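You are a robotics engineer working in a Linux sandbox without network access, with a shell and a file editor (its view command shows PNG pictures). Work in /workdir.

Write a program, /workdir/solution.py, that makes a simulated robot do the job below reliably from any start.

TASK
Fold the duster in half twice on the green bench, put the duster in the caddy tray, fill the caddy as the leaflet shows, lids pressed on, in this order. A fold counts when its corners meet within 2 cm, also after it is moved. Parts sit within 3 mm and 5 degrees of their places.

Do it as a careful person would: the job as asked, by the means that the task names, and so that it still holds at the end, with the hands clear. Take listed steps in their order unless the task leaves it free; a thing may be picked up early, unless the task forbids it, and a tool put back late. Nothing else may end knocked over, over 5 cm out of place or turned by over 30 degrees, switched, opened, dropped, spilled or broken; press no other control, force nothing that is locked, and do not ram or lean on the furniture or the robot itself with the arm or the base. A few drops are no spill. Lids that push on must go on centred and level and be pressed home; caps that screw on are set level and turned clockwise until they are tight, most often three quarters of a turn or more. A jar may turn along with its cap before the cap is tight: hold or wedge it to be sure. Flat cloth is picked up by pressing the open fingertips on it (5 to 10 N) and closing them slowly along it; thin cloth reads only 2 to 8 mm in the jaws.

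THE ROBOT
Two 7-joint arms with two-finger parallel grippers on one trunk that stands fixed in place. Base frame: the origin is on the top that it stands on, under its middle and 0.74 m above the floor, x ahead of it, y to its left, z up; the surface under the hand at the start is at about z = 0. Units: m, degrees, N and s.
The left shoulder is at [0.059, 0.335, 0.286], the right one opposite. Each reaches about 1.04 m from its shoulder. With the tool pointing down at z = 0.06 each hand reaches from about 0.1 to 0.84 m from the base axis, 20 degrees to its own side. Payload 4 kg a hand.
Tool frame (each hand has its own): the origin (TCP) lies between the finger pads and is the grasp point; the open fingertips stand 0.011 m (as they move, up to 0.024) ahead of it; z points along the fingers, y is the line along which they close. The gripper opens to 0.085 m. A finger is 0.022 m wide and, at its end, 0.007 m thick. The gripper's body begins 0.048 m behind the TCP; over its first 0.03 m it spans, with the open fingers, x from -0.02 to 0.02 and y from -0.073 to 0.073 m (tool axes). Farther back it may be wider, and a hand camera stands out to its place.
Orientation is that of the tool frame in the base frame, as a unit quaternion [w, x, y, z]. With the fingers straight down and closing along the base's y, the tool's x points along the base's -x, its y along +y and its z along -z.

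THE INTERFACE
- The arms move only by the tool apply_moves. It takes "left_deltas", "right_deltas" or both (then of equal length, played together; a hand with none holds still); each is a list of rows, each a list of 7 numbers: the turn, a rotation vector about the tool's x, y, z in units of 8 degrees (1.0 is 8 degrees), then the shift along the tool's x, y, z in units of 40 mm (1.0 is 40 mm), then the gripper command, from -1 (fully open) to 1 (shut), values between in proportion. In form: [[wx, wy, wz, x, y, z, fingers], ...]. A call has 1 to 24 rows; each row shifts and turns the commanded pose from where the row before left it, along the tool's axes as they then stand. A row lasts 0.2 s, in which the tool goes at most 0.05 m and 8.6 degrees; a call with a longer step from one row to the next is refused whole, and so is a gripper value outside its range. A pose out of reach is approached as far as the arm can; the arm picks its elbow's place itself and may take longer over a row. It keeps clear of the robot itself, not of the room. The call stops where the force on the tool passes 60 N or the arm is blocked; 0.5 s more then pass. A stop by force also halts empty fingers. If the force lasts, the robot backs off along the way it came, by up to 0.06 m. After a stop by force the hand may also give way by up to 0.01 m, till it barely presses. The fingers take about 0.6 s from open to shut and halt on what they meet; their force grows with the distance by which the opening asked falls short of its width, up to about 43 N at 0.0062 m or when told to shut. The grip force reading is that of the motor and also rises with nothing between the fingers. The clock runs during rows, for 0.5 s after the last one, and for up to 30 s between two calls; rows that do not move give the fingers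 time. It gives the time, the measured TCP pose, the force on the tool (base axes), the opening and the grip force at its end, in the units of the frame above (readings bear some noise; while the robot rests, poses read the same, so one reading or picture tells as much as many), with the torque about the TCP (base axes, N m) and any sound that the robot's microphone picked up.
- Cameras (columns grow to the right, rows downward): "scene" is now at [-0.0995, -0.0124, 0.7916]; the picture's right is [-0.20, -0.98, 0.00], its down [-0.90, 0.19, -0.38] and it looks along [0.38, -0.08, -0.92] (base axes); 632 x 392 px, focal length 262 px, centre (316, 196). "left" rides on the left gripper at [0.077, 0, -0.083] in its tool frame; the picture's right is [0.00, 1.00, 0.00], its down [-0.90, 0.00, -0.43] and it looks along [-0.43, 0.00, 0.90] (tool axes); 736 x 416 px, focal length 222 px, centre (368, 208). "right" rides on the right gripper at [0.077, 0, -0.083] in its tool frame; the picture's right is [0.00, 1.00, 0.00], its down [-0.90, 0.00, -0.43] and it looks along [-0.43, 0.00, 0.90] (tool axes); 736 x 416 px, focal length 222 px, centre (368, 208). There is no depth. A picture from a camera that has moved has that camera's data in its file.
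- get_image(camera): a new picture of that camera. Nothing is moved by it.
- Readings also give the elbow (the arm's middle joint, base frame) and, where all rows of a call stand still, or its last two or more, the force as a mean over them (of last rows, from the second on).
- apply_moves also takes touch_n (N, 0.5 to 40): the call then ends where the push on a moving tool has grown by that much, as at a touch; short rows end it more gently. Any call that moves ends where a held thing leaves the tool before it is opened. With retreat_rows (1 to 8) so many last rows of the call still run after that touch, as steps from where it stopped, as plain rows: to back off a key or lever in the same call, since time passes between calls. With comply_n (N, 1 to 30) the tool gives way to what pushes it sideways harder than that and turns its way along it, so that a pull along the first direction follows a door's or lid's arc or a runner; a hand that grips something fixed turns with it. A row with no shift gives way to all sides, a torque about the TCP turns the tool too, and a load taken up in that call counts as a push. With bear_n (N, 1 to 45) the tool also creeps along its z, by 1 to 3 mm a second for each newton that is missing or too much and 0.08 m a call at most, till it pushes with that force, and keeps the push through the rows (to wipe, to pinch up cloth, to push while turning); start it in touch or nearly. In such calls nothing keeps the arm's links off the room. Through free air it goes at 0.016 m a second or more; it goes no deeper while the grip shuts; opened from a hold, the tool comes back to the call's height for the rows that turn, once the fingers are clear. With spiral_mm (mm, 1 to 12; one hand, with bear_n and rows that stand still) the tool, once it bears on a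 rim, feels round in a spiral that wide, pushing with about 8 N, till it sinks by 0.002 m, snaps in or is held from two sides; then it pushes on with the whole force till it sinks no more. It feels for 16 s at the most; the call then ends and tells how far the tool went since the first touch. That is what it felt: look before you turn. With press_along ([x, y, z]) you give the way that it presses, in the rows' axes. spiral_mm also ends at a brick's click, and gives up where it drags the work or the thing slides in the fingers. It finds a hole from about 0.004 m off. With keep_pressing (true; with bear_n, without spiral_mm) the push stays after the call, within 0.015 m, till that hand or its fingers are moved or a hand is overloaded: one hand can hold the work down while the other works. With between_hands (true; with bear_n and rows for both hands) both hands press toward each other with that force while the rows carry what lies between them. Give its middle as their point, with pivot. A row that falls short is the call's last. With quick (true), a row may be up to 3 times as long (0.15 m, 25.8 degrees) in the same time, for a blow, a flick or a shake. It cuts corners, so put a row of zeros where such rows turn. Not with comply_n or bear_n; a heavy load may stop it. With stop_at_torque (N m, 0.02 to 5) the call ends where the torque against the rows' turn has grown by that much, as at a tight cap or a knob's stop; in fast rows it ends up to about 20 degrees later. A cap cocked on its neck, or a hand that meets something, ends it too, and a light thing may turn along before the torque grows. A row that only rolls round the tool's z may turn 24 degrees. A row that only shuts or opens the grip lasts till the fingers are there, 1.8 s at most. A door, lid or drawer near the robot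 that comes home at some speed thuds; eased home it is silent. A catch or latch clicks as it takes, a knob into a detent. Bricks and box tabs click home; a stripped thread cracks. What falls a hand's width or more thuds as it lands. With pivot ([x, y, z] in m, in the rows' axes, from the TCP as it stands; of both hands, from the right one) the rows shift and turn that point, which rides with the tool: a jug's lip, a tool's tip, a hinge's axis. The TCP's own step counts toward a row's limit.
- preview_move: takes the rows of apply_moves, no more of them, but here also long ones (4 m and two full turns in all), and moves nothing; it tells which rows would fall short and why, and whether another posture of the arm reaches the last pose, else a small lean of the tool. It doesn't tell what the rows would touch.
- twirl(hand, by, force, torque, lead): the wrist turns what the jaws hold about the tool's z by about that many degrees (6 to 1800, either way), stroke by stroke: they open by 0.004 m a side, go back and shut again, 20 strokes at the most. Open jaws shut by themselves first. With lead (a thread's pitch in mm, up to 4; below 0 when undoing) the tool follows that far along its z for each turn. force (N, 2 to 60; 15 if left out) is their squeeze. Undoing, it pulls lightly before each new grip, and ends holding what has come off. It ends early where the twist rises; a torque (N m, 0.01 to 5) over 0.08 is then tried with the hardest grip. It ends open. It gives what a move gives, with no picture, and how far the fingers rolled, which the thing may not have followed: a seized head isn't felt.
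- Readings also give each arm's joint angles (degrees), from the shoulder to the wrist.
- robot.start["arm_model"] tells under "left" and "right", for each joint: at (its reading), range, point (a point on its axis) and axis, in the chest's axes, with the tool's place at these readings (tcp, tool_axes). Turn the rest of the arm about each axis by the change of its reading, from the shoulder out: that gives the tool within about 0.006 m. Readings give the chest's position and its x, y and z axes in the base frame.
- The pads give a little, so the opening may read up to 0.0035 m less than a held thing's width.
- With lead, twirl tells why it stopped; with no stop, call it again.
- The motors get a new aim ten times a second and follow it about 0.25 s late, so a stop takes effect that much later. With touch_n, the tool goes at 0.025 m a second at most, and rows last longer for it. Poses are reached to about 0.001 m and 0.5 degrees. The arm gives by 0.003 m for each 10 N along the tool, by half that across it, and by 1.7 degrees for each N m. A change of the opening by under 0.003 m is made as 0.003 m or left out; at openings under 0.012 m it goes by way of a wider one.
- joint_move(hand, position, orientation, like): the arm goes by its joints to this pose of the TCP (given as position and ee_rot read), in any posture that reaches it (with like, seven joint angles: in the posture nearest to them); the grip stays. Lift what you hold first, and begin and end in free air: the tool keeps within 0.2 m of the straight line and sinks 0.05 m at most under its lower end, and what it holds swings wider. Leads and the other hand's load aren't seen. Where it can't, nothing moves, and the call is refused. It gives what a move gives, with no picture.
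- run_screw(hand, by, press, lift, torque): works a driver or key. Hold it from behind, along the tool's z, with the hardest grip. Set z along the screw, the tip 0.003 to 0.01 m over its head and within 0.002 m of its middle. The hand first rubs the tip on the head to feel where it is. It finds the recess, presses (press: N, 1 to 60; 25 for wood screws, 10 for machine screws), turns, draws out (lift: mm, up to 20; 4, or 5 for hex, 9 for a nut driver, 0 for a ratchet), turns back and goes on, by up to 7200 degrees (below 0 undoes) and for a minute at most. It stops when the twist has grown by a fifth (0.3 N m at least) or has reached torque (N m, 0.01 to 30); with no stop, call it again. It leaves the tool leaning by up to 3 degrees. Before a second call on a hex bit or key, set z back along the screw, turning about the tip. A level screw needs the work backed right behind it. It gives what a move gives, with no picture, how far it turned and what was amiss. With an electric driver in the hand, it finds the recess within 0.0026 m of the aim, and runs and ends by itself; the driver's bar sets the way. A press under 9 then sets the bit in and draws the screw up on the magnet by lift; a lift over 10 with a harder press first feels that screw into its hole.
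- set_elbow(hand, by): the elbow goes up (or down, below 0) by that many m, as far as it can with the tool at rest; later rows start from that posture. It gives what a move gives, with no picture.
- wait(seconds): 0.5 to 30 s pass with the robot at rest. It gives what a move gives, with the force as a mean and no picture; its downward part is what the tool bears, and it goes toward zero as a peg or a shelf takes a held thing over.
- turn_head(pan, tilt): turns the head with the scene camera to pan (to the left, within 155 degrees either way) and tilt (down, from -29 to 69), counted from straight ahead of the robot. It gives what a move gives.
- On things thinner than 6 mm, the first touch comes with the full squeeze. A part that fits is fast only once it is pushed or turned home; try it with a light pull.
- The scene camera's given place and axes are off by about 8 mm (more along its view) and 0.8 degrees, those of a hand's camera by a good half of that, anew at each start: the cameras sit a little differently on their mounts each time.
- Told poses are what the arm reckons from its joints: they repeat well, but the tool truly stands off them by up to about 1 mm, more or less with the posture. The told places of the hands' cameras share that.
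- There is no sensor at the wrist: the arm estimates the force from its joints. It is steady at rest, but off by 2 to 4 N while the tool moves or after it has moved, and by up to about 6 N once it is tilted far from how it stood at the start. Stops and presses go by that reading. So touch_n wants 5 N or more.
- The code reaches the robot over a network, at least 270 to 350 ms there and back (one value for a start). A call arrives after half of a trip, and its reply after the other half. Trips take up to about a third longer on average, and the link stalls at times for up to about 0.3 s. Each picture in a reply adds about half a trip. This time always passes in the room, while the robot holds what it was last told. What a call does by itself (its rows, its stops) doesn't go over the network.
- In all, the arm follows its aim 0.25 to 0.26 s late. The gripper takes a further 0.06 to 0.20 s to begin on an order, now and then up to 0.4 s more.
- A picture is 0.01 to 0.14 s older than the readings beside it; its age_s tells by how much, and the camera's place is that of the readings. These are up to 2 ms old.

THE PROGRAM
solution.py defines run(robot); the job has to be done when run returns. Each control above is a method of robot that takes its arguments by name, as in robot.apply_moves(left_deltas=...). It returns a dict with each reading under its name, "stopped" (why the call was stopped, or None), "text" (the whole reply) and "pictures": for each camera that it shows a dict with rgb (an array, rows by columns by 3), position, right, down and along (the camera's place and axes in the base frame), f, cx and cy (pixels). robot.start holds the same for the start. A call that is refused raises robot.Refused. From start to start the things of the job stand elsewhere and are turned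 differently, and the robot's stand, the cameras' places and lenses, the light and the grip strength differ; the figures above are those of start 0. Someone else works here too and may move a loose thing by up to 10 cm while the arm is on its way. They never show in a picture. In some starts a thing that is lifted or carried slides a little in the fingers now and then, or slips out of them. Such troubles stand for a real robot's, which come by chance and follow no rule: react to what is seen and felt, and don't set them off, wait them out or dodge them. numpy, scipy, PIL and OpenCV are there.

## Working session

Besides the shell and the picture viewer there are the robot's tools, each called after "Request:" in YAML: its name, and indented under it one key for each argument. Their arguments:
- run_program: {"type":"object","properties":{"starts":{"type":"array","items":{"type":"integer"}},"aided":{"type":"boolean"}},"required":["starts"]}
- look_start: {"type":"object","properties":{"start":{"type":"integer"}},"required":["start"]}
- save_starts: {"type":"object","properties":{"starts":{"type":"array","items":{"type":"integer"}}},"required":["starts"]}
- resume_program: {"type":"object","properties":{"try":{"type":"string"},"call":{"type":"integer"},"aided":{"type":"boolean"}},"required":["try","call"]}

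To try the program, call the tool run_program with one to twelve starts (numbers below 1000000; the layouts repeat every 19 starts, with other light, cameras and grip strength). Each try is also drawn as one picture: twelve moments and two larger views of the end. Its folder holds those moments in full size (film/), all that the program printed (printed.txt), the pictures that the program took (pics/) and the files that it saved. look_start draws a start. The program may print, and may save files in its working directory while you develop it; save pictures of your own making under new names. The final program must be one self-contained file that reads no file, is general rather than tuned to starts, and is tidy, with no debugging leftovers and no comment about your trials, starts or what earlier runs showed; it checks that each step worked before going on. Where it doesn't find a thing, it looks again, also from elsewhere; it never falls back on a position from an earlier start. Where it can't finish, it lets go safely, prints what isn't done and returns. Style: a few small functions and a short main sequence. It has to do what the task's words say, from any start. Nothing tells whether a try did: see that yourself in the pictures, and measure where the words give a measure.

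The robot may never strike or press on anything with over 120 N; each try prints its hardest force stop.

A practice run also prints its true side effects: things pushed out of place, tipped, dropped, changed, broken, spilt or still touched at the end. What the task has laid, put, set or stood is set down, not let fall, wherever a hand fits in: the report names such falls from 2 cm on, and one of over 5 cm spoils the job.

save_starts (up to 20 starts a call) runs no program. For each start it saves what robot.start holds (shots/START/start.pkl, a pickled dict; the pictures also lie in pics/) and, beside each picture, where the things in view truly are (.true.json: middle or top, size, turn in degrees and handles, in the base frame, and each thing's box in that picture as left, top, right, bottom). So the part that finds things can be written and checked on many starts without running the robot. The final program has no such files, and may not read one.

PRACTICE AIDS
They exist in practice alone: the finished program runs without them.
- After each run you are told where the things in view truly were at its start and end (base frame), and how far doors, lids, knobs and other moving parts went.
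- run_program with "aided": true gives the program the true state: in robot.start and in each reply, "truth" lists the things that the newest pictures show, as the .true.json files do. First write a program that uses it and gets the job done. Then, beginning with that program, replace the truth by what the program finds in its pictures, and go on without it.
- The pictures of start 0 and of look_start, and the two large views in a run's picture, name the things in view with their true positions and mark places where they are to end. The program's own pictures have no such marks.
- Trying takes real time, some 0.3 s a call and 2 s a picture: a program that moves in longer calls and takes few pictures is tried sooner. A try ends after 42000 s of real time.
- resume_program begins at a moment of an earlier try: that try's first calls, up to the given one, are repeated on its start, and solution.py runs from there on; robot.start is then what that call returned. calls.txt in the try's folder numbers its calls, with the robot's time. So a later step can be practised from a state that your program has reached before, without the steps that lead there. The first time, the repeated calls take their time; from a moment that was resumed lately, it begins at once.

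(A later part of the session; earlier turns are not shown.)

```bash
cd /workdir; ls; ls dev; wc -l src/*.py
```

```text
__pycache__
calls.pkl
dev
log.txt
pics
runs
shots
solution.py
src
start0
v
base0.py
build.sh
cached.py
cl.sh
cloth_notes.py
crops.py
devlib.py
dry.sh
dumps
dups.py
ears.py
ed.py
exp1.py
exp10.py
exp11.py
exp12.py
exp13.py
exp14.py
exp15.py
exp16.py
exp17.py
exp18.py
exp19.py
exp2.py
exp20.py
exp21.py
exp22.py
exp23.py
exp24.py
exp25.py
exp26.py
exp27.py
exp28.py
exp3.py
exp30.py
exp31.py
exp32.py
exp33.py
exp34.py
exp35.py
exp36.py
exp37.py
exp4.py
exp5.py
exp6.py
exp7.py
exp8.py
exp9.py
exp_base.py
exp_res.py
f2.sh
fallback_043.py
frames
g.py
kin0.py
lg.sh
m.py
mk_first.py
mk_views.py
mont.py
notes.py
off.py
old_60_v1.py
old_80_v10.py
old_80_v11.py
old_80_v2.py
old_80_v4.py
old_80_v5.py
old_80_v8.py
old_80_v9.py
old_85_flip.py
old_85_sled.py
old_85_v10.py
old_85_v11.py
old_85_v12.py
old_85_v13.py
old_85_v2.py
old_85_v3.py
old_85_v4.py
old_85_v5.py
old_85_v6.py
old_85_v7.py
old_85_v8.py
old_85_v9.py
pp.sh
queue.txt
rec.py
rec21.py
replay.py
seq.py
shots.py
t_193.py
t_any.py
t_at.py
t_cache.py
t_cal.py
t_close.py
t_col.py
t_cor.py
t_cz.py
t_drag.py
t_dry.py
t_ear.py
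t_exp10.py
t_exp2.py
t_exp3.py
t_exp5.py
t_f1.py
t_f2.py
t_f3.py
t_f4.py
t_f5.py
t_f6.py
t_f7.py
t_f8.py
t_f9.py
t_film.py
t_first.py
t_flap.py
t_flat.py
t_flaw.py
t_frames.py
t_fur.py
t_g.py
t_gap.py
t_gap2.py
t_gate.py
t_grip.py
t_hard.py
t_held.py
t_hem2.py
t_hemc.py
t_home.py
t_home2.py
t_lay.py
t_lay2.py
t_layout.py
t_lean.py
t_light.py
t_next.py
t_pairs.py
t_par.py
t_parts.py
t_pinch.py
t_plan.py
t_plan2.py
t_pleat.py
t_press.py
t_r.py
t_rand.py
t_rel.py
t_replan.py
t_rims.py
t_runs.py
t_shape.py
t_shear.py
t_shear2.py
t_skew.py
t_skew2.py
t_slide.py
t_sq.py
t_sq2.py
t_st2.py
t_startup.py
t_steps.py
t_stow.py
t_tips.py
t_top.py
t_track.py
t_tuck.py
t_tuck2.py
t_up.py
t_v.py
t_v2.py
t_v3.py
t_v4.py
t_v5.py
t_v6.py
t_v7.py
t_views.py
t_why2.py
t_why3.py
t_zoom.py
tidy.py
truth_tab.py
views.py
why.py
   120 src/10_geom.py
   117 src/20_arm.py
   252 src/30_rig.py
   117 src/40_see.py
   141 src/45_shape.py
    83 src/50_caddy.py
   157 src/55_parts.py
   157 src/60_plan.py
   176 src/70_fill.py
   251 src/80_cloth_see.py
   512 src/85_cloth.py
    66 src/90_main.py
  2149 total
```

```bash
cd /workdir; cat src/85_cloth.py
```

```text
# ---------------------------------------------------------------- handling the duster

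TRAY = np.array([0, 0.079, 0.018])    # the middle of the tray's floor on the caddy


def beside(rig, x, y):
    """A place on the bench: x ahead of the robot, y to the left of the caddy's middle."""
    return np.array([x, rig.room.board[1, 3] + y, 0])


def on_bench(rig, view):
    return ground(rig, view.middle[None])[0] == 0


def in_tray(rig, points, margin=0.0):
    return (np.abs(apply(inv(rig.room.caddy), points) - TRAY)[..., :2] < np.add((0.092, 0.095), margin)).all(axis=-1)


def stand_back(rig, y):
    rig.travel("right", pose(apply(rig.room.board, (-0.04, y, 0.2)), downward(-120)))


def stand_aside(rig):
    rig.travel("left", pose(beside(rig, 0.42, 0.5) + 0.25 * Z, downward(250, 25)))


def overview(rig, middle):
    """Look at the whole duster from two places above it."""
    stand_back(rig, min(0.05, middle[1] - rig.room.board[1, 3] - 0.33))
    rig.jaws({"left": FULL_OPEN})
    for _ in range(3):
        spots = [level(middle, 0.25) + (-0.025, y, 0) for y in (-0.06, 0.06)]
        pictures = []
        for spot in sorted(spots, key=lambda spot: norm(spot - rig.tool("left")[:3, 3])):
            rig.travel("left", pose(spot.clip((0.3, -1, 0), (0.48, 1, 1)), downward(200, -15)))
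            pictures.append(look(rig, "left"))
        view = TopView(pictures, middle)
        if in_tray(rig, view.middle):
            view = TopView(pictures, middle, height=0.022, within=lambda points: in_tray(rig, points))
        if view.whole:
            return view
        middle = view.middle
    raise Trouble("the duster is partly hidden")


def holding(rig, holds, square=False):
    """Poses for a series of holds. The hands keep their slants, so they do not twist the cloth that they grip."""
    stances, shortfall = rig.stances(holds, square)
    if shortfall > 0.015:
        raise NoRoom("the hands have no room there")
    return stances


def upright(rig, tips, yaws, square=False):
    """The poses that put the fingertips of the left hand, or of both, on these points from above."""
    return holding(rig, [{hand: (tip, yaw, 0, 0) for hand, tip, yaw in zip(HANDS, tips, yaws)}], square)[0]


def facing(line):
    """The yaw at which the left hand's fingers close across a line."""
    return (bearing(line) - 35) % 180 + 125


def abreast(middle, height, line, close, tilt=0):
    """A hold for both hands at the ends of a line from the right one to the left one. Close together, both cameras stand outside.

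    A tilt moves the wrists to the right of that line."""
    left, right = level(middle, height) + np.outer([0.5, -0.5], line)
    if close:
        return {"left": (left, bearing(line) + 180, 6, -tilt), "right": (right, bearing(line), 6, tilt)}
    return {"left": (left, bearing(line) + 180, 3, -tilt), "right": (right, bearing(line) + 180, -3, -tilt)}


def tips_of(rig, hands=HANDS):
    return np.array([apply(rig.tool(h), Z * fingertip(0)) for h in hands])


def carry(rig, stances, speed=0.1):
    """Move through these poses, and make sure that the cloth is still held."""
    rig.glide({h: [s[h] for s in stances] for h in stances[0]}, speed)
    if min(rig.width(h) for h in stances[0]) < 0.0008:
        raise Trouble("the duster is not in the fingers")


def come_down(rig, view, grips, onward, opening):
    """Bring the fingertips down on the cloth, unless it has moved since it was seen."""
    low = {h: shifted(f, Z * (0.005 + 0.011 * abs(f[2, 0]))) for h, f in grips.items()}
    rig.jaws(dict.fromkeys(grips, min(opening, 0.025)))
    apart = {h: 0.03 * unit(level(f[:3, 3] - np.mean(list(grips.values()), axis=0)[:3, 3])) for h, f in grips.items()}
    rig.line_up({h: [shifted(low[h], 0.05 * Z + apart[h]), low[h], *(s[h] for s in onward)] for h in grips})
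    hand = min(grips)
    close = TopView([look(rig, hand)], apply(grips[hand], Z * fingertip(0)), 0.04)
    agreement = np.mean((view.at(view.mask, close.points(np.argwhere(close.seen))) > 0.5) == close.mask[close.seen])
    log('  agree', round(agreement, 2))
    if agreement < 0.75:
        raise Trouble("the duster has moved")
    rig.jaws(dict.fromkeys(grips, opening))
    rig.glide({h: [low[h] @ pose(Z * (fingertip(0) - fingertip(opening)))] for h in grips}, 0.08)


def rub(rig, hands, opening, force, goals=None):
    """Press the fingertips on the cloth and close or open them slowly along it; the hands may meanwhile move to given poses."""
    start, count = rig.command(hands[0]), round(abs(rig.opening[hands[0]] - opening) / 0.0045)
    rig.opening.update(dict.fromkeys(hands, opening))
    rows = {h: np.c_[np.zeros((count + 4, 6)), np.pad(np.linspace(start, rig.command(h), count), (3, 1), "edge")] for h in hands}
    for hand in goals or ():
        move = inv(rig.tool(hand)) @ goals[hand]
        rows[hand][4:-1, :6] = np.r_[Rotation.from_matrix(move[:3, :3]).as_rotvec(degrees=True) / 8, move[:3, 3] / 0.04] / (count - 1)
    with suppress(Slipped):    # layers that shift between the fingers
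        rig.play(rows, bear_n=force)


def shut_on(rig, hands, force, goals=None):
    rub(rig, hands, 0, force, goals)
    rig.play(dict.fromkeys(hands, [[0] * 6 + [1]]))
    log('  shut', rig.robot.n, [(rig.width(h), round(angle_between(rig.tool(h)[:3, 2], -Z))) for h in hands])
    if min(rig.width(h) for h in hands) < 0.0008:
        raise Trouble("the fingers closed on nothing")


def on_top(rig, hands, force):
    """The reading at which hands that now touch nothing will press with this force."""
    return force + max(0, *(-rig.force(h) @ rig.tool(h)[:3, 2] for h in hands))


def pinch(rig, view, grips, onward):
    """Bring the open fingertips down to the cloth and take hold of it."""
    come_down(rig, view, grips, onward, 0.045)
    shut_on(rig, list(grips), 8)
    cnote(rig, 'pinched', grips)


def release(rig, stances, opening=0.016):
    """Open the fingers a little and move them off the cloth through these poses."""
    rig.jaws(dict.fromkeys(stances[0], opening), 3)
    try:
        rig.glide({h: [s[h] for s in stances] for h in stances[0]}, 0.05)
    except Slipped:    # cloth that still leant on a finger
        rig.glide({h: [s[h] for s in stances[-2:]] for h in stances[0]}, 0.05)


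def stepped(stance, *steps):
    return [{hand: shifted(frame, step) for hand, frame in stance.items()} for step in steps]


def wipe(rig, stance, speed):
    """Press the shut fingertips on the cloth, move them to these poses, and lift them off."""
    rig.play(dict.fromkeys(stance, [[0] * 6 + [1]] * 6), bear_n=8)
    rig.glide({h: [frame] for h, frame in stance.items()}, speed, bear_n=8)
    rig.glide({h: [shifted(rig.tool(h), 0.07 * Z)] for h in stance}, 0.08)


def drag_along(rig, view, spot, goal):
    """Draw a spot of the duster along the bench."""
    if ground(rig, spot[None])[0] > 0:
        raise NoRoom("that part of the duster is not on the bench")
    start, end = (upright(rig, [level(p, 0.001)], [facing(spot - view.middle)]) for p in (spot, goal))
    come_down(rig, view, start, [end], 0)
    wipe(rig, end, 0.09)


def square_up(rig, view):
    """Press the shut fingertips of both hands on the duster's shorter diagonal, and stretch it until the duster is square."""
    way = unit(min(view.quad[[1, 2]] - view.quad[[3, 0]], key=norm))
    start, end = holding(rig, [abreast(view.middle + (0.02 + pull / 2) * way, 0.001, (0.29 + pull) * way, close=False)
                               for pull in (0, min(0.005 + 0.7 * view.skew, 0.024))])
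    come_down(rig, view, start, [end], 0)
    log(f'ACT Q{view.skew * 1000:.0f}')
    wipe(rig, end, 0.02)
    return view.middle


def corner_on_top(rig, view):
    """Look closely at the far side of a heap for a corner that stands free on it."""
    pictures = []
    for y in (0.04, -0.01, -0.06):
        rig.travel("left", pose(level(view.middle, 0.1) + (0.02, y, 0), downward(190)))
        pictures.append(look(rig, "left"))
    return next((c for c in raised_corners(pictures) if c.point[0] > view.middle[0] and view.at(grown(view.mask, 6), c.point) > 0.5), None)


def peel(rig, corner):
    """Take a corner off the top of the heap, without what lies under it, and draw it out."""
    tip, inward = corner.point, unit(corner.sides.sum(axis=0))
    goal = beside(rig, rig.room.board[0, 3] + 0.245, 0.58)
    way, yaw = unit(level(goal - tip)), bearing(inward) % 360
    path = [(tip + 0.008 * inward + 0.05 * Z, yaw), (tip + 0.008 * inward - 0.012 * Z, yaw), (tip + 0.04 * Z, yaw),
            (level(tip + 0.04 * way, 0.09), (yaw + 215) / 2), (level(tip + 0.1 * way, 0.09), 215),
            (level(goal - 0.04 * way, 0.025), 215), (level(goal, 0.01), 215)]
    above, grip, *moves = holding(rig, [{"left": (*hold, 0, 0)} for hold in path])
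    off = stepped(moves[-1], 0.012 * way, 0.02 * (way + Z), 0.02 * way + 0.06 * Z)
    rig.jaws({"left": 0.04})
    rig.line_up({"left": [stance["left"] for stance in (above, grip, *moves, *off)]})
    rig.glide({"left": [grip["left"]]}, 0.04)
    rig.jaws({"left": 0}, 6)
    log('ACT P' + mm([rig.width('left') * 10]))
    cnote(rig, f'shut {mm(tip)} {yaw:.0f}', ['left'])
    carry(rig, moves, 0.08)
    release(rig, off)
    return goal - 0.16 * way


def draw_out(rig, view):
    """Draw the duster along by a corner, which pulls out what lies loose or trails under it. A heap is drawn away from the robot."""
    with suppress(NoRoom):
        if view.heaped and view.middle[0] < 0.46 and (corner := corner_on_top(rig, view)):
            return peel(rig, corner)
        if view.flaws == 1 and view.area > 0.97 and view.skew > 0.005:
            return square_up(rig, view)
    places = [(0.65, 0.35), (0.65, 0.56), (0.28, 0.56), (0.26, 0.35)] + ([(0.25, 0.265)] if view.open else [(0.28, 0.23), (0.42, 0.23)])
    goals = [beside(rig, *place) for place in places]
    choices = [(corner, goal, 1.6 if corner.hemmed else 0.6 + 0.4 * view.hemmed_at(corner.point)) for corner in view.corners for goal in goals]
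    choices += [(view.corner_towards(unit(level(goal - view.middle))), goal, 0.3) for goal in goals]
    choices += [(corner, (corner.point + 0.12 * unit(corner.point - view.middle)).clip(beside(rig, 0.25, y), beside(rig, 0.66, 0.58)), 1.6)
                for corner in view.corners if corner.hemmed and view.open for y in (0.25, 0.31)]

    def promise(corner, goal, worth):
        way = level(goal - corner.point)
        outward = np.interp(angle_between(way, corner.point - view.middle), [50 + 30 * view.heaped, 90], [1, 0])
        loose = 5 + 1000 * view.slack(corner) if view.open else 50 + 300 * view.heaped * unit(way)[0]
        return worth * outward * (loose + np.maximum(-view.folds() @ unit(way), 0).sum()) * min(norm(way), 0.24)

    for corner, goal, _ in sorted(choices, key=lambda choice: -promise(*choice))[:12]:
        with suppress(NoRoom):
            log('  drag', mm(corner.point[:2] - beside(rig, 0, 0)[:2]), mm(goal[:2] - beside(rig, 0, 0)[:2]))
            drag_along(rig, view, corner.point + 0.014 * unit(corner.sides.sum(axis=0)), goal)
            return level(goal) + 0.13 * unit(level(view.middle - goal))
    raise NoRoom("the duster is out of reach")


def hang(rig, view):
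    """Lift the duster where the fingers have room, best near a true corner, till it falls open, and trail it onto the bench."""
    inside = ndimage.distance_transform_edt(view.mask)
    spots = view.points(np.argwhere(inside > min(22, inside.max() / 2))[::20])
    aim = next((corner.point for corner in view.corners if corner.hemmed), beside(rig, 0.3, 0.4))
    spot = spots[np.argmax(rig.gaps(spots[:, None] * [1, 1, 0] + 0.05 * Z, 0).clip(max=0.045) - 0.02 * norm(aim - spots))]
    spot = level(spot, ground(rig, spot[None])[0] + 0.04)
    trail = [(beside(rig, x, 0.41) + z * Z, 270, 0, 0) for x, z in ((0.26, 0.39), (0.27, 0.335), (0.56, 0.04), (0.6, 0.012))]
    above, *moves = (holding(rig, [{"left": hold}])[0] for hold in [(spot, 200, 0, 0), (level(spot, 0.15), 200, 0, 0), *trail])
    rig.jaws({"left": 0.035})
    rig.travel("left", above["left"], *(move["left"] for move in moves))
    rig.glide({"left": [shifted(above["left"], -0.055 * Z)]}, 0.015, touch_n=6)
    shut_on(rig, ["left"], 7)
    log('ACT H' + mm([rig.width('left') * 10]))
    carry(rig, moves[:2], 0.15)
    carry(rig, moves[2:], 0.12)
    release(rig, stepped(moves[-1], 0.06 * Z), 0.025)
    return beside(rig, 0.46, 0.4)


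def edge_pairs(view, fussy):
    """Pairs of corners or of other points on one edge, for the left and the right hand. The best come first."""
    ends, pairs = [c for c in view.corners if c.hemmed], []
    if not (fussy and view.heaped):
        ends += view.hem_ends()
    for left, right in itertools.permutations(ends, 2):
        line, whole = left.point - right.point, left.hemmed and right.hemmed
        (a, a_in), (b, b_in) = left.sides_by(-line), right.sides_by(line)
        if (0.115 + 0.015 * fussy < norm(line) < 0.31 and -10 < bearing(line) < 150 and max(angle_between([a, -b], -line)) < 40
                and a_in @ b_in > 0 and (whole or view.one_hem(left.point, right.point))):
            if (plain := view.plain(left, a, a_in) and view.plain(right, b, b_in)) or not fussy:
                pairs.append((abs(bearing(line) - 90) / 100 - 0.2 * a_in[0] - 2 * plain - whole - 6 * norm(line), left, right))
    return [pair[1:] for pair in sorted(pairs, key=lambda pair: pair[0])[:10]]


def stretch(rig, held, widest):
    """Part the hands until the cloth between them is taut; gives a span that is just short of that."""
    if not rig.glide({h: [frame] for h, frame in held(widest).items()}, 0.02, touch_n=7):
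        return widest
    span = norm(np.subtract(*tips_of(rig))) - 0.008
    carry(rig, [held(span)])
    return span


def smooth_out(rig, hands, step):
    """Open the pinches on the bench, so that the fingertips wipe them flat."""
    rub(rig, hands, 0.045, on_top(rig, hands, 4), {h: shifted(rig.tool(h), step) for h in hands})
    with suppress(Slipped):
        rig.glide({h: [shifted(rig.tool(h), 0.02 * Z)] for h in hands}, 0.05)
    rig.glide({h: [raised(rig.tool(h), 0.085)] for h in hands}, 0.08)


def turn_out(rig, view, fold, way, length):
    """Lift the duster beside a tucked corner and sweep it inward, so that the bench turns the corner out; then draw it back.

    A mere dog-ear springs open when it is pinched crosswise."""
    across = np.cross(Z, way)
    inset, height, sweep, lines = (0.026, 0.042, 0.05, [way, across]) if length > 0.022 else (0.032, 0.02, 0.012, [across])
    spots = level(fold) - inset * way + np.outer(sorted(np.arange(-0.04, 0.041, 0.002), key=abs), across)
    spot = spots[np.argmax(view.at(view.mask, spots[:, None] + np.outer([-0.03, 0.03], across)).min(axis=1))]
    path = (0, 0), (0, height), (-0.4 * sweep, 0.55 * height), (-sweep, 0.008), (0.025, 0.008), (0.02, 0.005)
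    for line in lines if ground(rig, spot[None])[0] == 0 else ():
        with suppress(NoRoom):
            grip, *moves = holding(rig, [{"left": (spot + out * way + z * Z, facing(line), 0, 0)} for out, z in path], square=True)
            pinch(rig, view, grip, moves)
            log(f'ACT T{length * 1000:.0f}' + 'x' * (line is across) + mm([rig.width('left') * 10]))
            for leg in (moves[:1], moves[1:3], moves[3:]):
                carry(rig, leg, 0.05)
            smooth_out(rig, ["left"], 0 * way)
            return view.middle + 0.02 * way
    log('ACT noT')
    raise NoRoom("the tucked corner is out of reach")


def spread(rig, view, left, right):
    """Hang the duster up by two points near one edge, and lay it out flat.

    If it is tucked under, it is laid on its other face, where the tucks fall open.
    Otherwise the hands go back a little at the end, so that the edge falls forward."""
    line, over = left.point - right.point, view.tucked_under
    sides = np.array([left.sides_by(-line), right.sides_by(line)])
    tips = np.array([level(left.point), level(right.point)]) + 0.02 * sides[:, 0] + 0.045 * sides[:, 1]
    whole, close, first = left.hemmed and right.hemmed, norm(tips[0] - tips[1]) < 0.125, norm(tips[0] - tips[1])
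    first, widest = np.clip(first, 0.15 * whole, 0.244), 0.244
    yaws = np.array([bearing(line) + (bearing(side) - bearing(line) + 90) % 180 + 90 for side in sides[:, 0]]) - [0, 180 * close]
    way = heading(5 + 180 * over) * np.sign(np.cross(line, sides[:, 1].sum(axis=0))[2])
    start = np.minimum(beside(rig, 0.44, 0.455), (1, 0.305, 0)) - 0.195 * way
    landing = [(0.275, 0.03), (0.28, 0.012)] if over else [(0.275, 0.042), (0.272, 0.03), (0.247, 0.006)]

    def held(span, *path):
        return holding(rig, [abreast(start + gone * way, height, span * heading(95), close) for gone, height in path], square=len(path) > 1)

    def top(span):
        return held(span, (0, 0.282))[0]

    def down(span):
        return [*(held(span, point)[0] for point in ((0.005, 0.242), (0.04, 0.217), (0.08, 0.187))), *held(span, (0.235, 0.055), *landing)]

    midway = holding(rig, [abreast((tips.mean(axis=0) + start) / 2, 0.19, first * unit(unit(line) + Y), close)])[0]
    up = [upright(rig, tips + 0.04 * Z, yaws), midway, top(first)]
    onward = [*up, top(widest), *down(widest), *stepped(down(widest)[-1], 0.025 * way)]
    pinch(rig, view, upright(rig, tips, yaws, square=True), onward)
    log('ACT', ('S' if whole else f's{first * 100:.0f}') + 'F' * over + f"{'+' if way[0] > 0 else '-'}" + mm([rig.width(h) * 10 for h in HANDS]))
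    carry(rig, up, 0.12)
    moves = down(stretch(rig, top, widest) if first < widest - 0.01 else widest)
    cnote(rig, f'up {first:.3f} {way[0]:.0f}', HANDS)
    carry(rig, moves)
    if over:
        release(rig, stepped(moves[-1], 0.02 * way, 0.03 * way + 0.02 * Z, 0.03 * way + 0.07 * Z))
    else:
        smooth_out(rig, HANDS, 0.022 * way)
    return start + 0.18 * way


def halving(rig, tips, end, angle):
    """Poses that grip the cloth at both ends of a line across its middle, lift it, lay it down on its side, and leave it.

    It lands at a slant and is dragged to its end, so that its layers stay taut."""
    middle, line, back = tips.mean(axis=0), tips[0] - tips[1], heading(angle + 90)
    start, close, turned = end + 0.19 * back, norm(line) < 0.135, norm(line) * heading(angle)
    trail = (0.19, 0.165, 17), (0.18, 0.142, 17), (0.125, 0.12, 17), (0.095, 0.096, 25), (0.04, 0.04, 35), (0, 0.013, 35)
    path = [(middle, 0, line, 0), (middle, 0.05, line, 0), ((middle + start) / 2, 0.17, line, 8),
            (start, 0.17, norm(line) * unit(line + turned), 17), *((end + left * back, height, turned, tilt) for left, height, tilt in trail)]
    grips, *moves = holding(rig, [abreast(*place, close, tilt) for *place, tilt in path], square=True)
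    log('  leans', [round(np.degrees(np.arcsin(f[:3, 2] @ unit(line)))) for f in grips.values()])
    return grips, moves[:4], moves[4:], stepped(moves[-1], -0.022 * back, 0.02 * Z - 0.022 * back, 0.06 * Z)


def lay(rig, up, down, off):
    carry(rig, up)
    cnote(rig, 'hung', HANDS)
    carry(rig, down, 0.08)
    cnote(rig, 'laid', HANDS)
    release(rig, off)


def fold_once(rig, view):
    """Fold the duster in half: pick it up by both ends of its middle line, and lay it down on its side."""
    ends, end = view.middle_line, np.minimum(beside(rig, 0.425, 0.4), (1, 0.243, 0))
    grips, up, down, off = halving(rig, ends + np.outer([-0.02, 0.02], unit(ends[0] - ends[1])), end, 45)
    pinch(rig, view, grips, up + down + off)
    lay(rig, up, down, off)
    return end + 0.06 * heading(120)


def take_both_layers(rig, grips):
    """Pinch the doubled duster at its crease, and lift that to start a ridge in both layers for the other hand.

    That hand takes as little cloth as will do, since a wide pinch makes the top layer bulge."""
    def move(hand, height):
        rig.glide({hand: [shifted(grips[hand], height * Z)]}, 0.05)

    move("left", 0.045)
    shut_on(rig, ["right"], on_top(rig, ["right"], 7))
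    for opening in (0.039, 0.039, 0.044):
        rig.jaws({"left": opening})
        for step in (("right", 0.03), ("right", 0.003), ("left", 0.005)):
            move(*step)
        shut_on(rig, ["left"], force := on_top(rig, ["left"], 5))
        move("left", 0.015)
        cnote(rig, 'pinched', HANDS)
        log('ACT G' + mm([opening, *hem_distances(look(rig, "left"), tips_of(rig)), rig.width('left') * 10]))
        if rig.width("left") > 0.003:
            return
        move("left", 0.003)
        rub(rig, ["left"], 0.045, force)
        move("left", 0.045)
    raise Trouble("the fingers hold only one layer of the duster")


def fold_again(rig, view):
    """Fold the doubled duster across."""
    ends = (view.quad + np.roll(view.quad, -1, axis=0))[np.argsort(view.size)[2:]] / 2
    ends, end = ends[np.argsort(ends @ view.folds().sum(axis=0))], beside(rig, (rig.room.board[0, 3] + 0.39) / 2, 0.31)
    log('ACT sk%.1f' % (1000 * (lower_middle(view, ends[0], unit(ends[1] - ends[0])) - ends[0]) @ heading(45)))
    grips, up, down, off = halving(rig, ends + np.outer([-0.025, 0.012], unit(ends[0] - ends[1])), end, 88)
    come_down(rig, view, grips, up + down + off, 0.045)
    take_both_layers(rig, grips)
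    lay(rig, up, down, off)
    return end + 0.06 * heading(170)


def stow(rig, view):
    """Draw the folded duster into the tray by the corner at which all its layers are joined."""
    corner = view.quad[np.argmax(view.quad @ view.folds().sum(axis=0))]
    way = unit(level(corner - view.middle))

    def held(point, height, angle, tilt):
        return {"right": (level(point, height), angle + 270, 0, -tilt)}

    path = (-0.1, 0.175, 0.09, -70, 20), (-0.08, 0.072, 0.09, -62, 25), (0.002, 0.031, 0.06, -34, 28), (0.05, 0.022, 0.031, -38, 25)
    grip, shut, *moves = holding(rig, [held(corner - 0.009 * way, 0, bearing(way), 9), held(corner - 0.027 * way, 0.005, bearing(way), 20),
                                       held(corner, 0.03, bearing(way), 15),
                                       *(held(apply(rig.room.caddy, (x, y, 0)), *rest) for x, y, *rest in path)], square=True)
    off = stepped(moves[-1], 0.008 * heading(-45), 0.012 * heading(-45) + 0.02 * Z, 0.06 * Z)
    stand_aside(rig)
    come_down(rig, view, grip, moves + off, 0.042)
    shut_on(rig, ["right"], 8, shut)
    carry(rig, moves[:3], 0.08)
    carry(rig, moves[3:], 0.07)
    cnote(rig, 'laid', ["right"], 'right')
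    release(rig, off)
    return apply(rig.room.caddy, TRAY)


def put_down(rig):
    """Lower whatever the fingers still hold, and let go of it."""
    with suppress(Trouble):
        if hands := [h for h in HANDS if rig.opening[h] == 0 and rig.width(h) > 0.0008]:
            if (drop := tips_of(rig, hands)[:, 2].min() - 0.012) > 0.003:
                rig.glide({h: [shifted(rig.tool(h), -drop * Z)] for h in hands}, 0.025, touch_n=6)
    for hand in HANDS:
        let_go(rig, hand)


def lift_open(rig, view, afresh=False):
    """Open the duster by lifting it: by one edge if there is one to be had, and else, to start afresh, by any spot."""
    if on_bench(rig, view) and not afresh:
        for pair in edge_pairs(view, fussy=True) + edge_pairs(view, fussy=False):
            with suppress(NoRoom):
                return spread(rig, view, *pair)
    with suppress(NoRoom):
        return hang(rig, view)
    return draw_out(rig, view)


def flatten_and_fold(rig, view, attempt):
    """Drag the duster about and turn out its corners for as long as that helps, and fold it once it lies flat. Else lift it."""
    widest, idle, turns = view.area, 0, 0
    while on_bench(rig, view):
        if view.middle_line is not None and view.flaws <= (idle > 2) * (1 + (attempt > 14)):
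            with suppress(NoRoom):
                return fold_once(rig, view)
        if idle > (2 if view.open and view.hem_depth < 0.02 else 0):
            break
        for tuck in view.tucks() if idle and turns < 3 else ():
            with suppress(NoRoom):
                view = overview(rig, turn_out(rig, view, *tuck))
                vnote(rig, view)
                widest, idle, turns = 0, 0, turns + 1
                break
        with suppress(NoRoom):
            view = overview(rig, draw_out(rig, view))
            vnote(rig, view)
        widest, idle = max(widest, view.area), 0 if view.area > widest + 0.03 else idle + 1
    return lift_open(rig, view, afresh=attempt % 4 == 3 and not view.open)


def advance(rig, view, attempt):
    """Take the next step with the duster, going by how it lies. Gives where it should be afterwards."""
    if view.layers and on_bench(rig, view):
        with suppress(NoRoom):
            return stow(rig, view) if view.layers == 4 else fold_again(rig, view)
    return flatten_and_fold(rig, view, attempt)


def spot_duster(rig):
    """Roughly where the duster is, by the head's camera."""
    for pan in (None, 25, -25, 60, -60):
        if pan:
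            rig.state = rig.robot.turn_head(pan=pan, tilt=66)
        with suppress(Trouble):
            return TopView([look(rig, "scene")], beside(rig, 0.42, 0.1), 0.65).middle
    raise Trouble("the duster is not in view")


def do_duster(rig, middle):
    """Spread the duster, fold it twice and put it in the tray; what is seen to have gone wrong is done again."""
    for attempt in range(24):
        try:
            middle, view = None, overview(rig, spot_duster(rig) if middle is None else middle)
            vnote(rig, view)
            if view.layers == 4 and in_tray(rig, view.middle, -0.06):
                return
            middle = advance(rig, view, attempt)
        except Trouble as trouble:
            log('TROUBLE', trouble)
            print(f"duster: {trouble}; trying again")
            put_down(rig)
    raise Trouble("the duster is not folded and in the tray")
```

```bash
cd /workdir; cat dev/exp36.py; cat dev/queue.txt; cat src/90_main.py
```

```text
import fcntl
def pop():
    with open('/workdir/dev/queue.txt','r+') as f:
        fcntl.flock(f,fcntl.LOCK_EX); L=f.read().splitlines(); f.seek(0); f.truncate(); f.write('\n'.join(L[1:])+'\n')
    return L[0].split()
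EX.update(ro=64,up=10,tilt=20,hold=1,lo=60,f=0,zip=0,zz=5,off=0)
def pins(rig,tag,grips):
    rig.robot.get_image(camera='left'); C,t=tc(rig); a,b=(apply(grips[h],Z*fingertip(0)) for h in HANDS); v=unit(level(a-b)); u=np.cross(v,Z)
    log('    #',tag,rig.robot.n,mm([rig.width(h)*10 for h in HANDS]),'u',mm((C-a)@u),'v',mm((C-a)@v),'z',mm(C[:,2]))
def take_both_layers(rig, grips):
    tips=dict(zip(HANDS,(apply(grips[h],Z*fingertip(0)) for h in HANDS))); d=level(tips['left']-tips['right']); v=unit(d); u=np.cross(v,Z)
    def at(hand,z,tilt=0,inw=0): return shifted(about(tips[hand],spun(tilt,u))@grips[hand],(z*Z-inw*v)/1000)
    rig.glide({'left':[at('left',50)]},.05)
    shut_on(rig, ["right"], on_top(rig, ["right"], 7))
    rig.jaws({"left": EX['lo']/1000})
    rig.glide({'right':[at('right',EX['up'],EX['tilt'])]},.05); pins(rig,'up',grips)
    if EX['zip']:
        inw=norm(d)*1000-48; zz=EX['zz']
        rig.glide({'left':[at('left',50,-8,inw-12),at('left',zz+3,-8,inw)]},.05)
        rig.jaws({'left':EX['zip']/1000},5); pins(rig,'in',grips)
        with suppress(Slipped): rig.glide({'left':[at('left',zz)],'right':[at('right',zz)]},.03)
        rig.glide({'left':[at('left',zz)],'right':[at('right',zz)]},.03); pins(rig,'slid',grips)
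        rig.jaws({'left':0},4); rig.play({'left':[[0]*6+[1]]})
    else:
        if not EX['hold']: rig.glide({'right':[at('right',3)]},.05); pins(rig,'arch',grips)
        rig.glide({'left':[at('left',EX['zz'])]},.05)
        if EX['f']: shut_on(rig, ["left"], on_top(rig, ["left"], EX['f']))
        else: rig.jaws({'left':0},10); rig.play({'left':[[0]*6+[1]]})
    rig.glide({h:[at(h,20)] for h in HANDS},.05); pins(rig,'lifted',grips)
def halving2(rig, tips, end, angle, d):
    middle, line, back = tips.mean(axis=0), tips[0] - tips[1], heading(angle + 90)
    start, close, turned = end + 0.19 * back, norm(line) < 0.135, norm(line) * heading(angle)
    trail = (0.19, 0.165-d, 17), (0.18, 0.142-d, 17), (0.125, 0.12-d, 17), (0.095, 0.096-.8*d, 25), (0.04, 0.04, 35), (0, 0.013, 35)
    path = [(middle, 0, line, 0), (middle, 0.05, line, 0), ((middle + start) / 2, 0.17-d, line, 8),
            (start, 0.17-d, norm(line) * unit(line + turned), 17), *((end + left * back, height, turned, tilt) for left, height, tilt in trail)]
    grips, *moves = holding(rig, [abreast(*place, close, tilt) for *place, tilt in path], square=True)
    return grips, moves[:4], moves[4:], stepped(moves[-1], -(0.022+d) * back, 0.02 * Z - (0.022+d) * back, 0.06 * Z)
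def fold_again(rig, view):
    args=pop(); log('ACT',','.join(args)); EX.update({a.split('=')[0]:float(a.split('=')[1]) for a in args})
    ends = (view.quad + np.roll(view.quad, -1, axis=0))[np.argsort(view.size)[2:]] / 2
    ends, end = ends[np.argsort(ends @ view.folds().sum(axis=0))], beside(rig, (rig.room.board[0, 3] + 0.39) / 2, 0.31)
    log('ACT sk%.1f' % (1000 * (lower_middle(view, ends[0], unit(ends[1] - ends[0])) - ends[0]) @ heading(45)))
    grips, up, down, off = halving2(rig, ends + np.outer([-0.025, 0.012], unit(ends[0] - ends[1]))+EX['off']/1000*heading(45), end, 88, .014*(EX['ro']>55))
    EX['n']=18
    come_down(rig, view, grips, up + down + off, EX['ro']/1000)
    take_both_layers(rig, grips)
    lay(rig, up, down, off)
    return end + 0.06 * heading(170)
_advance=advance
def advance(rig,view,attempt):
    if EX['n']>=20: raise SystemExit
    return _advance(rig,view,attempt)



# ---------------------------------------------------------------- the job

def spot_caddy(rig):
    """Roughly where the caddy is, by the head's camera."""
    for pan in (None, -20, 20, -55, 55):
        if pan:
            rig.state = rig.robot.turn_head(pan=pan, tilt=66)
        with suppress(Trouble):
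            return search_station([look(rig, "scene")], (0.42, -0.1, 0), 0.3, 0.012)
    raise Trouble("the caddy is not in view")


def take_bearings(rig, hand, doubt):
    """Look at the caddy from several sides, to learn where it is and how the hand's camera sits. Gives the pictures."""
    for lower in (0, 0.015, -0.02):
        pictures, tools = zip(*[(view(rig, hand, np.subtract(place, (0, 0, lower, 0, 0))), rig.tool(hand)) for place in SURVEY[hand]])
        with suppress(Trouble):
            if doubt > 0.01:
                rig.room.caddy = search_station(pictures, rig.room.caddy[:3, 3], 0.04, 0.004)
            calibrate(rig, hand, pictures, tools, doubt)
            return pictures
    raise Trouble(f"the caddy is not clearly seen by the {hand} hand")


def look_round(rig):
    """Find the caddy, the leaflet and the parts. Gives where the duster is."""
    caddy = spot_caddy(rig)
    rig.room, rig.parts = Room(caddy, caddy), leaflet_parts()
    duster = spot_duster(rig)
    clear_of_shelf = (caddy[0, 3] + 0.02, 1, 1)
    rig.glide({h: [pose(np.minimum(level(rig.tool(h)[:3, 3], 0.24), clear_of_shelf), downward())] for h in HANDS})
    rig.travel("left", pose(beside(rig, 0.4, 0.5) + 0.2 * Z, downward(0, -15)))
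    pictures = take_bearings(rig, "right", 0.02)
    find_leaflet(rig.room, pictures)
    survey(rig, rig.parts, pictures)
    stand_back(rig, -0.3)
    take_bearings(rig, "left", 0.0005)
    rig.travel("left", pose(level(duster, 0.25) - 0.06 * Y, downward(200, -15)))
    return duster


def fill_caddy(rig):
    """Put every part in its place, in the leaflet's order."""
    stand_aside(rig)
    survey(rig, rig.parts, views(rig, SURVEY[HAND]))
    for part in rig.parts:
        fit_part(rig, part)
    let_go(rig, HAND)
    xnote(rig)


def run(robot):
    robot = Spy(robot)  #dev
    rig, left_to_do = Rig(robot), "fold the duster and put it in the tray, fill the caddy"
    try:
        do_duster(rig, look_round(rig))
        left_to_do = "fill the caddy"
        fill_caddy(rig)
        print("The duster lies folded in the tray and the caddy is filled.")
    except Trouble as trouble:
        log('END', trouble)
        put_down(rig)
        print(f"Not done: {left_to_do} ({trouble}).")
    except Exception: import traceback; log('CRASH', traceback.format_exc())  #dev
```

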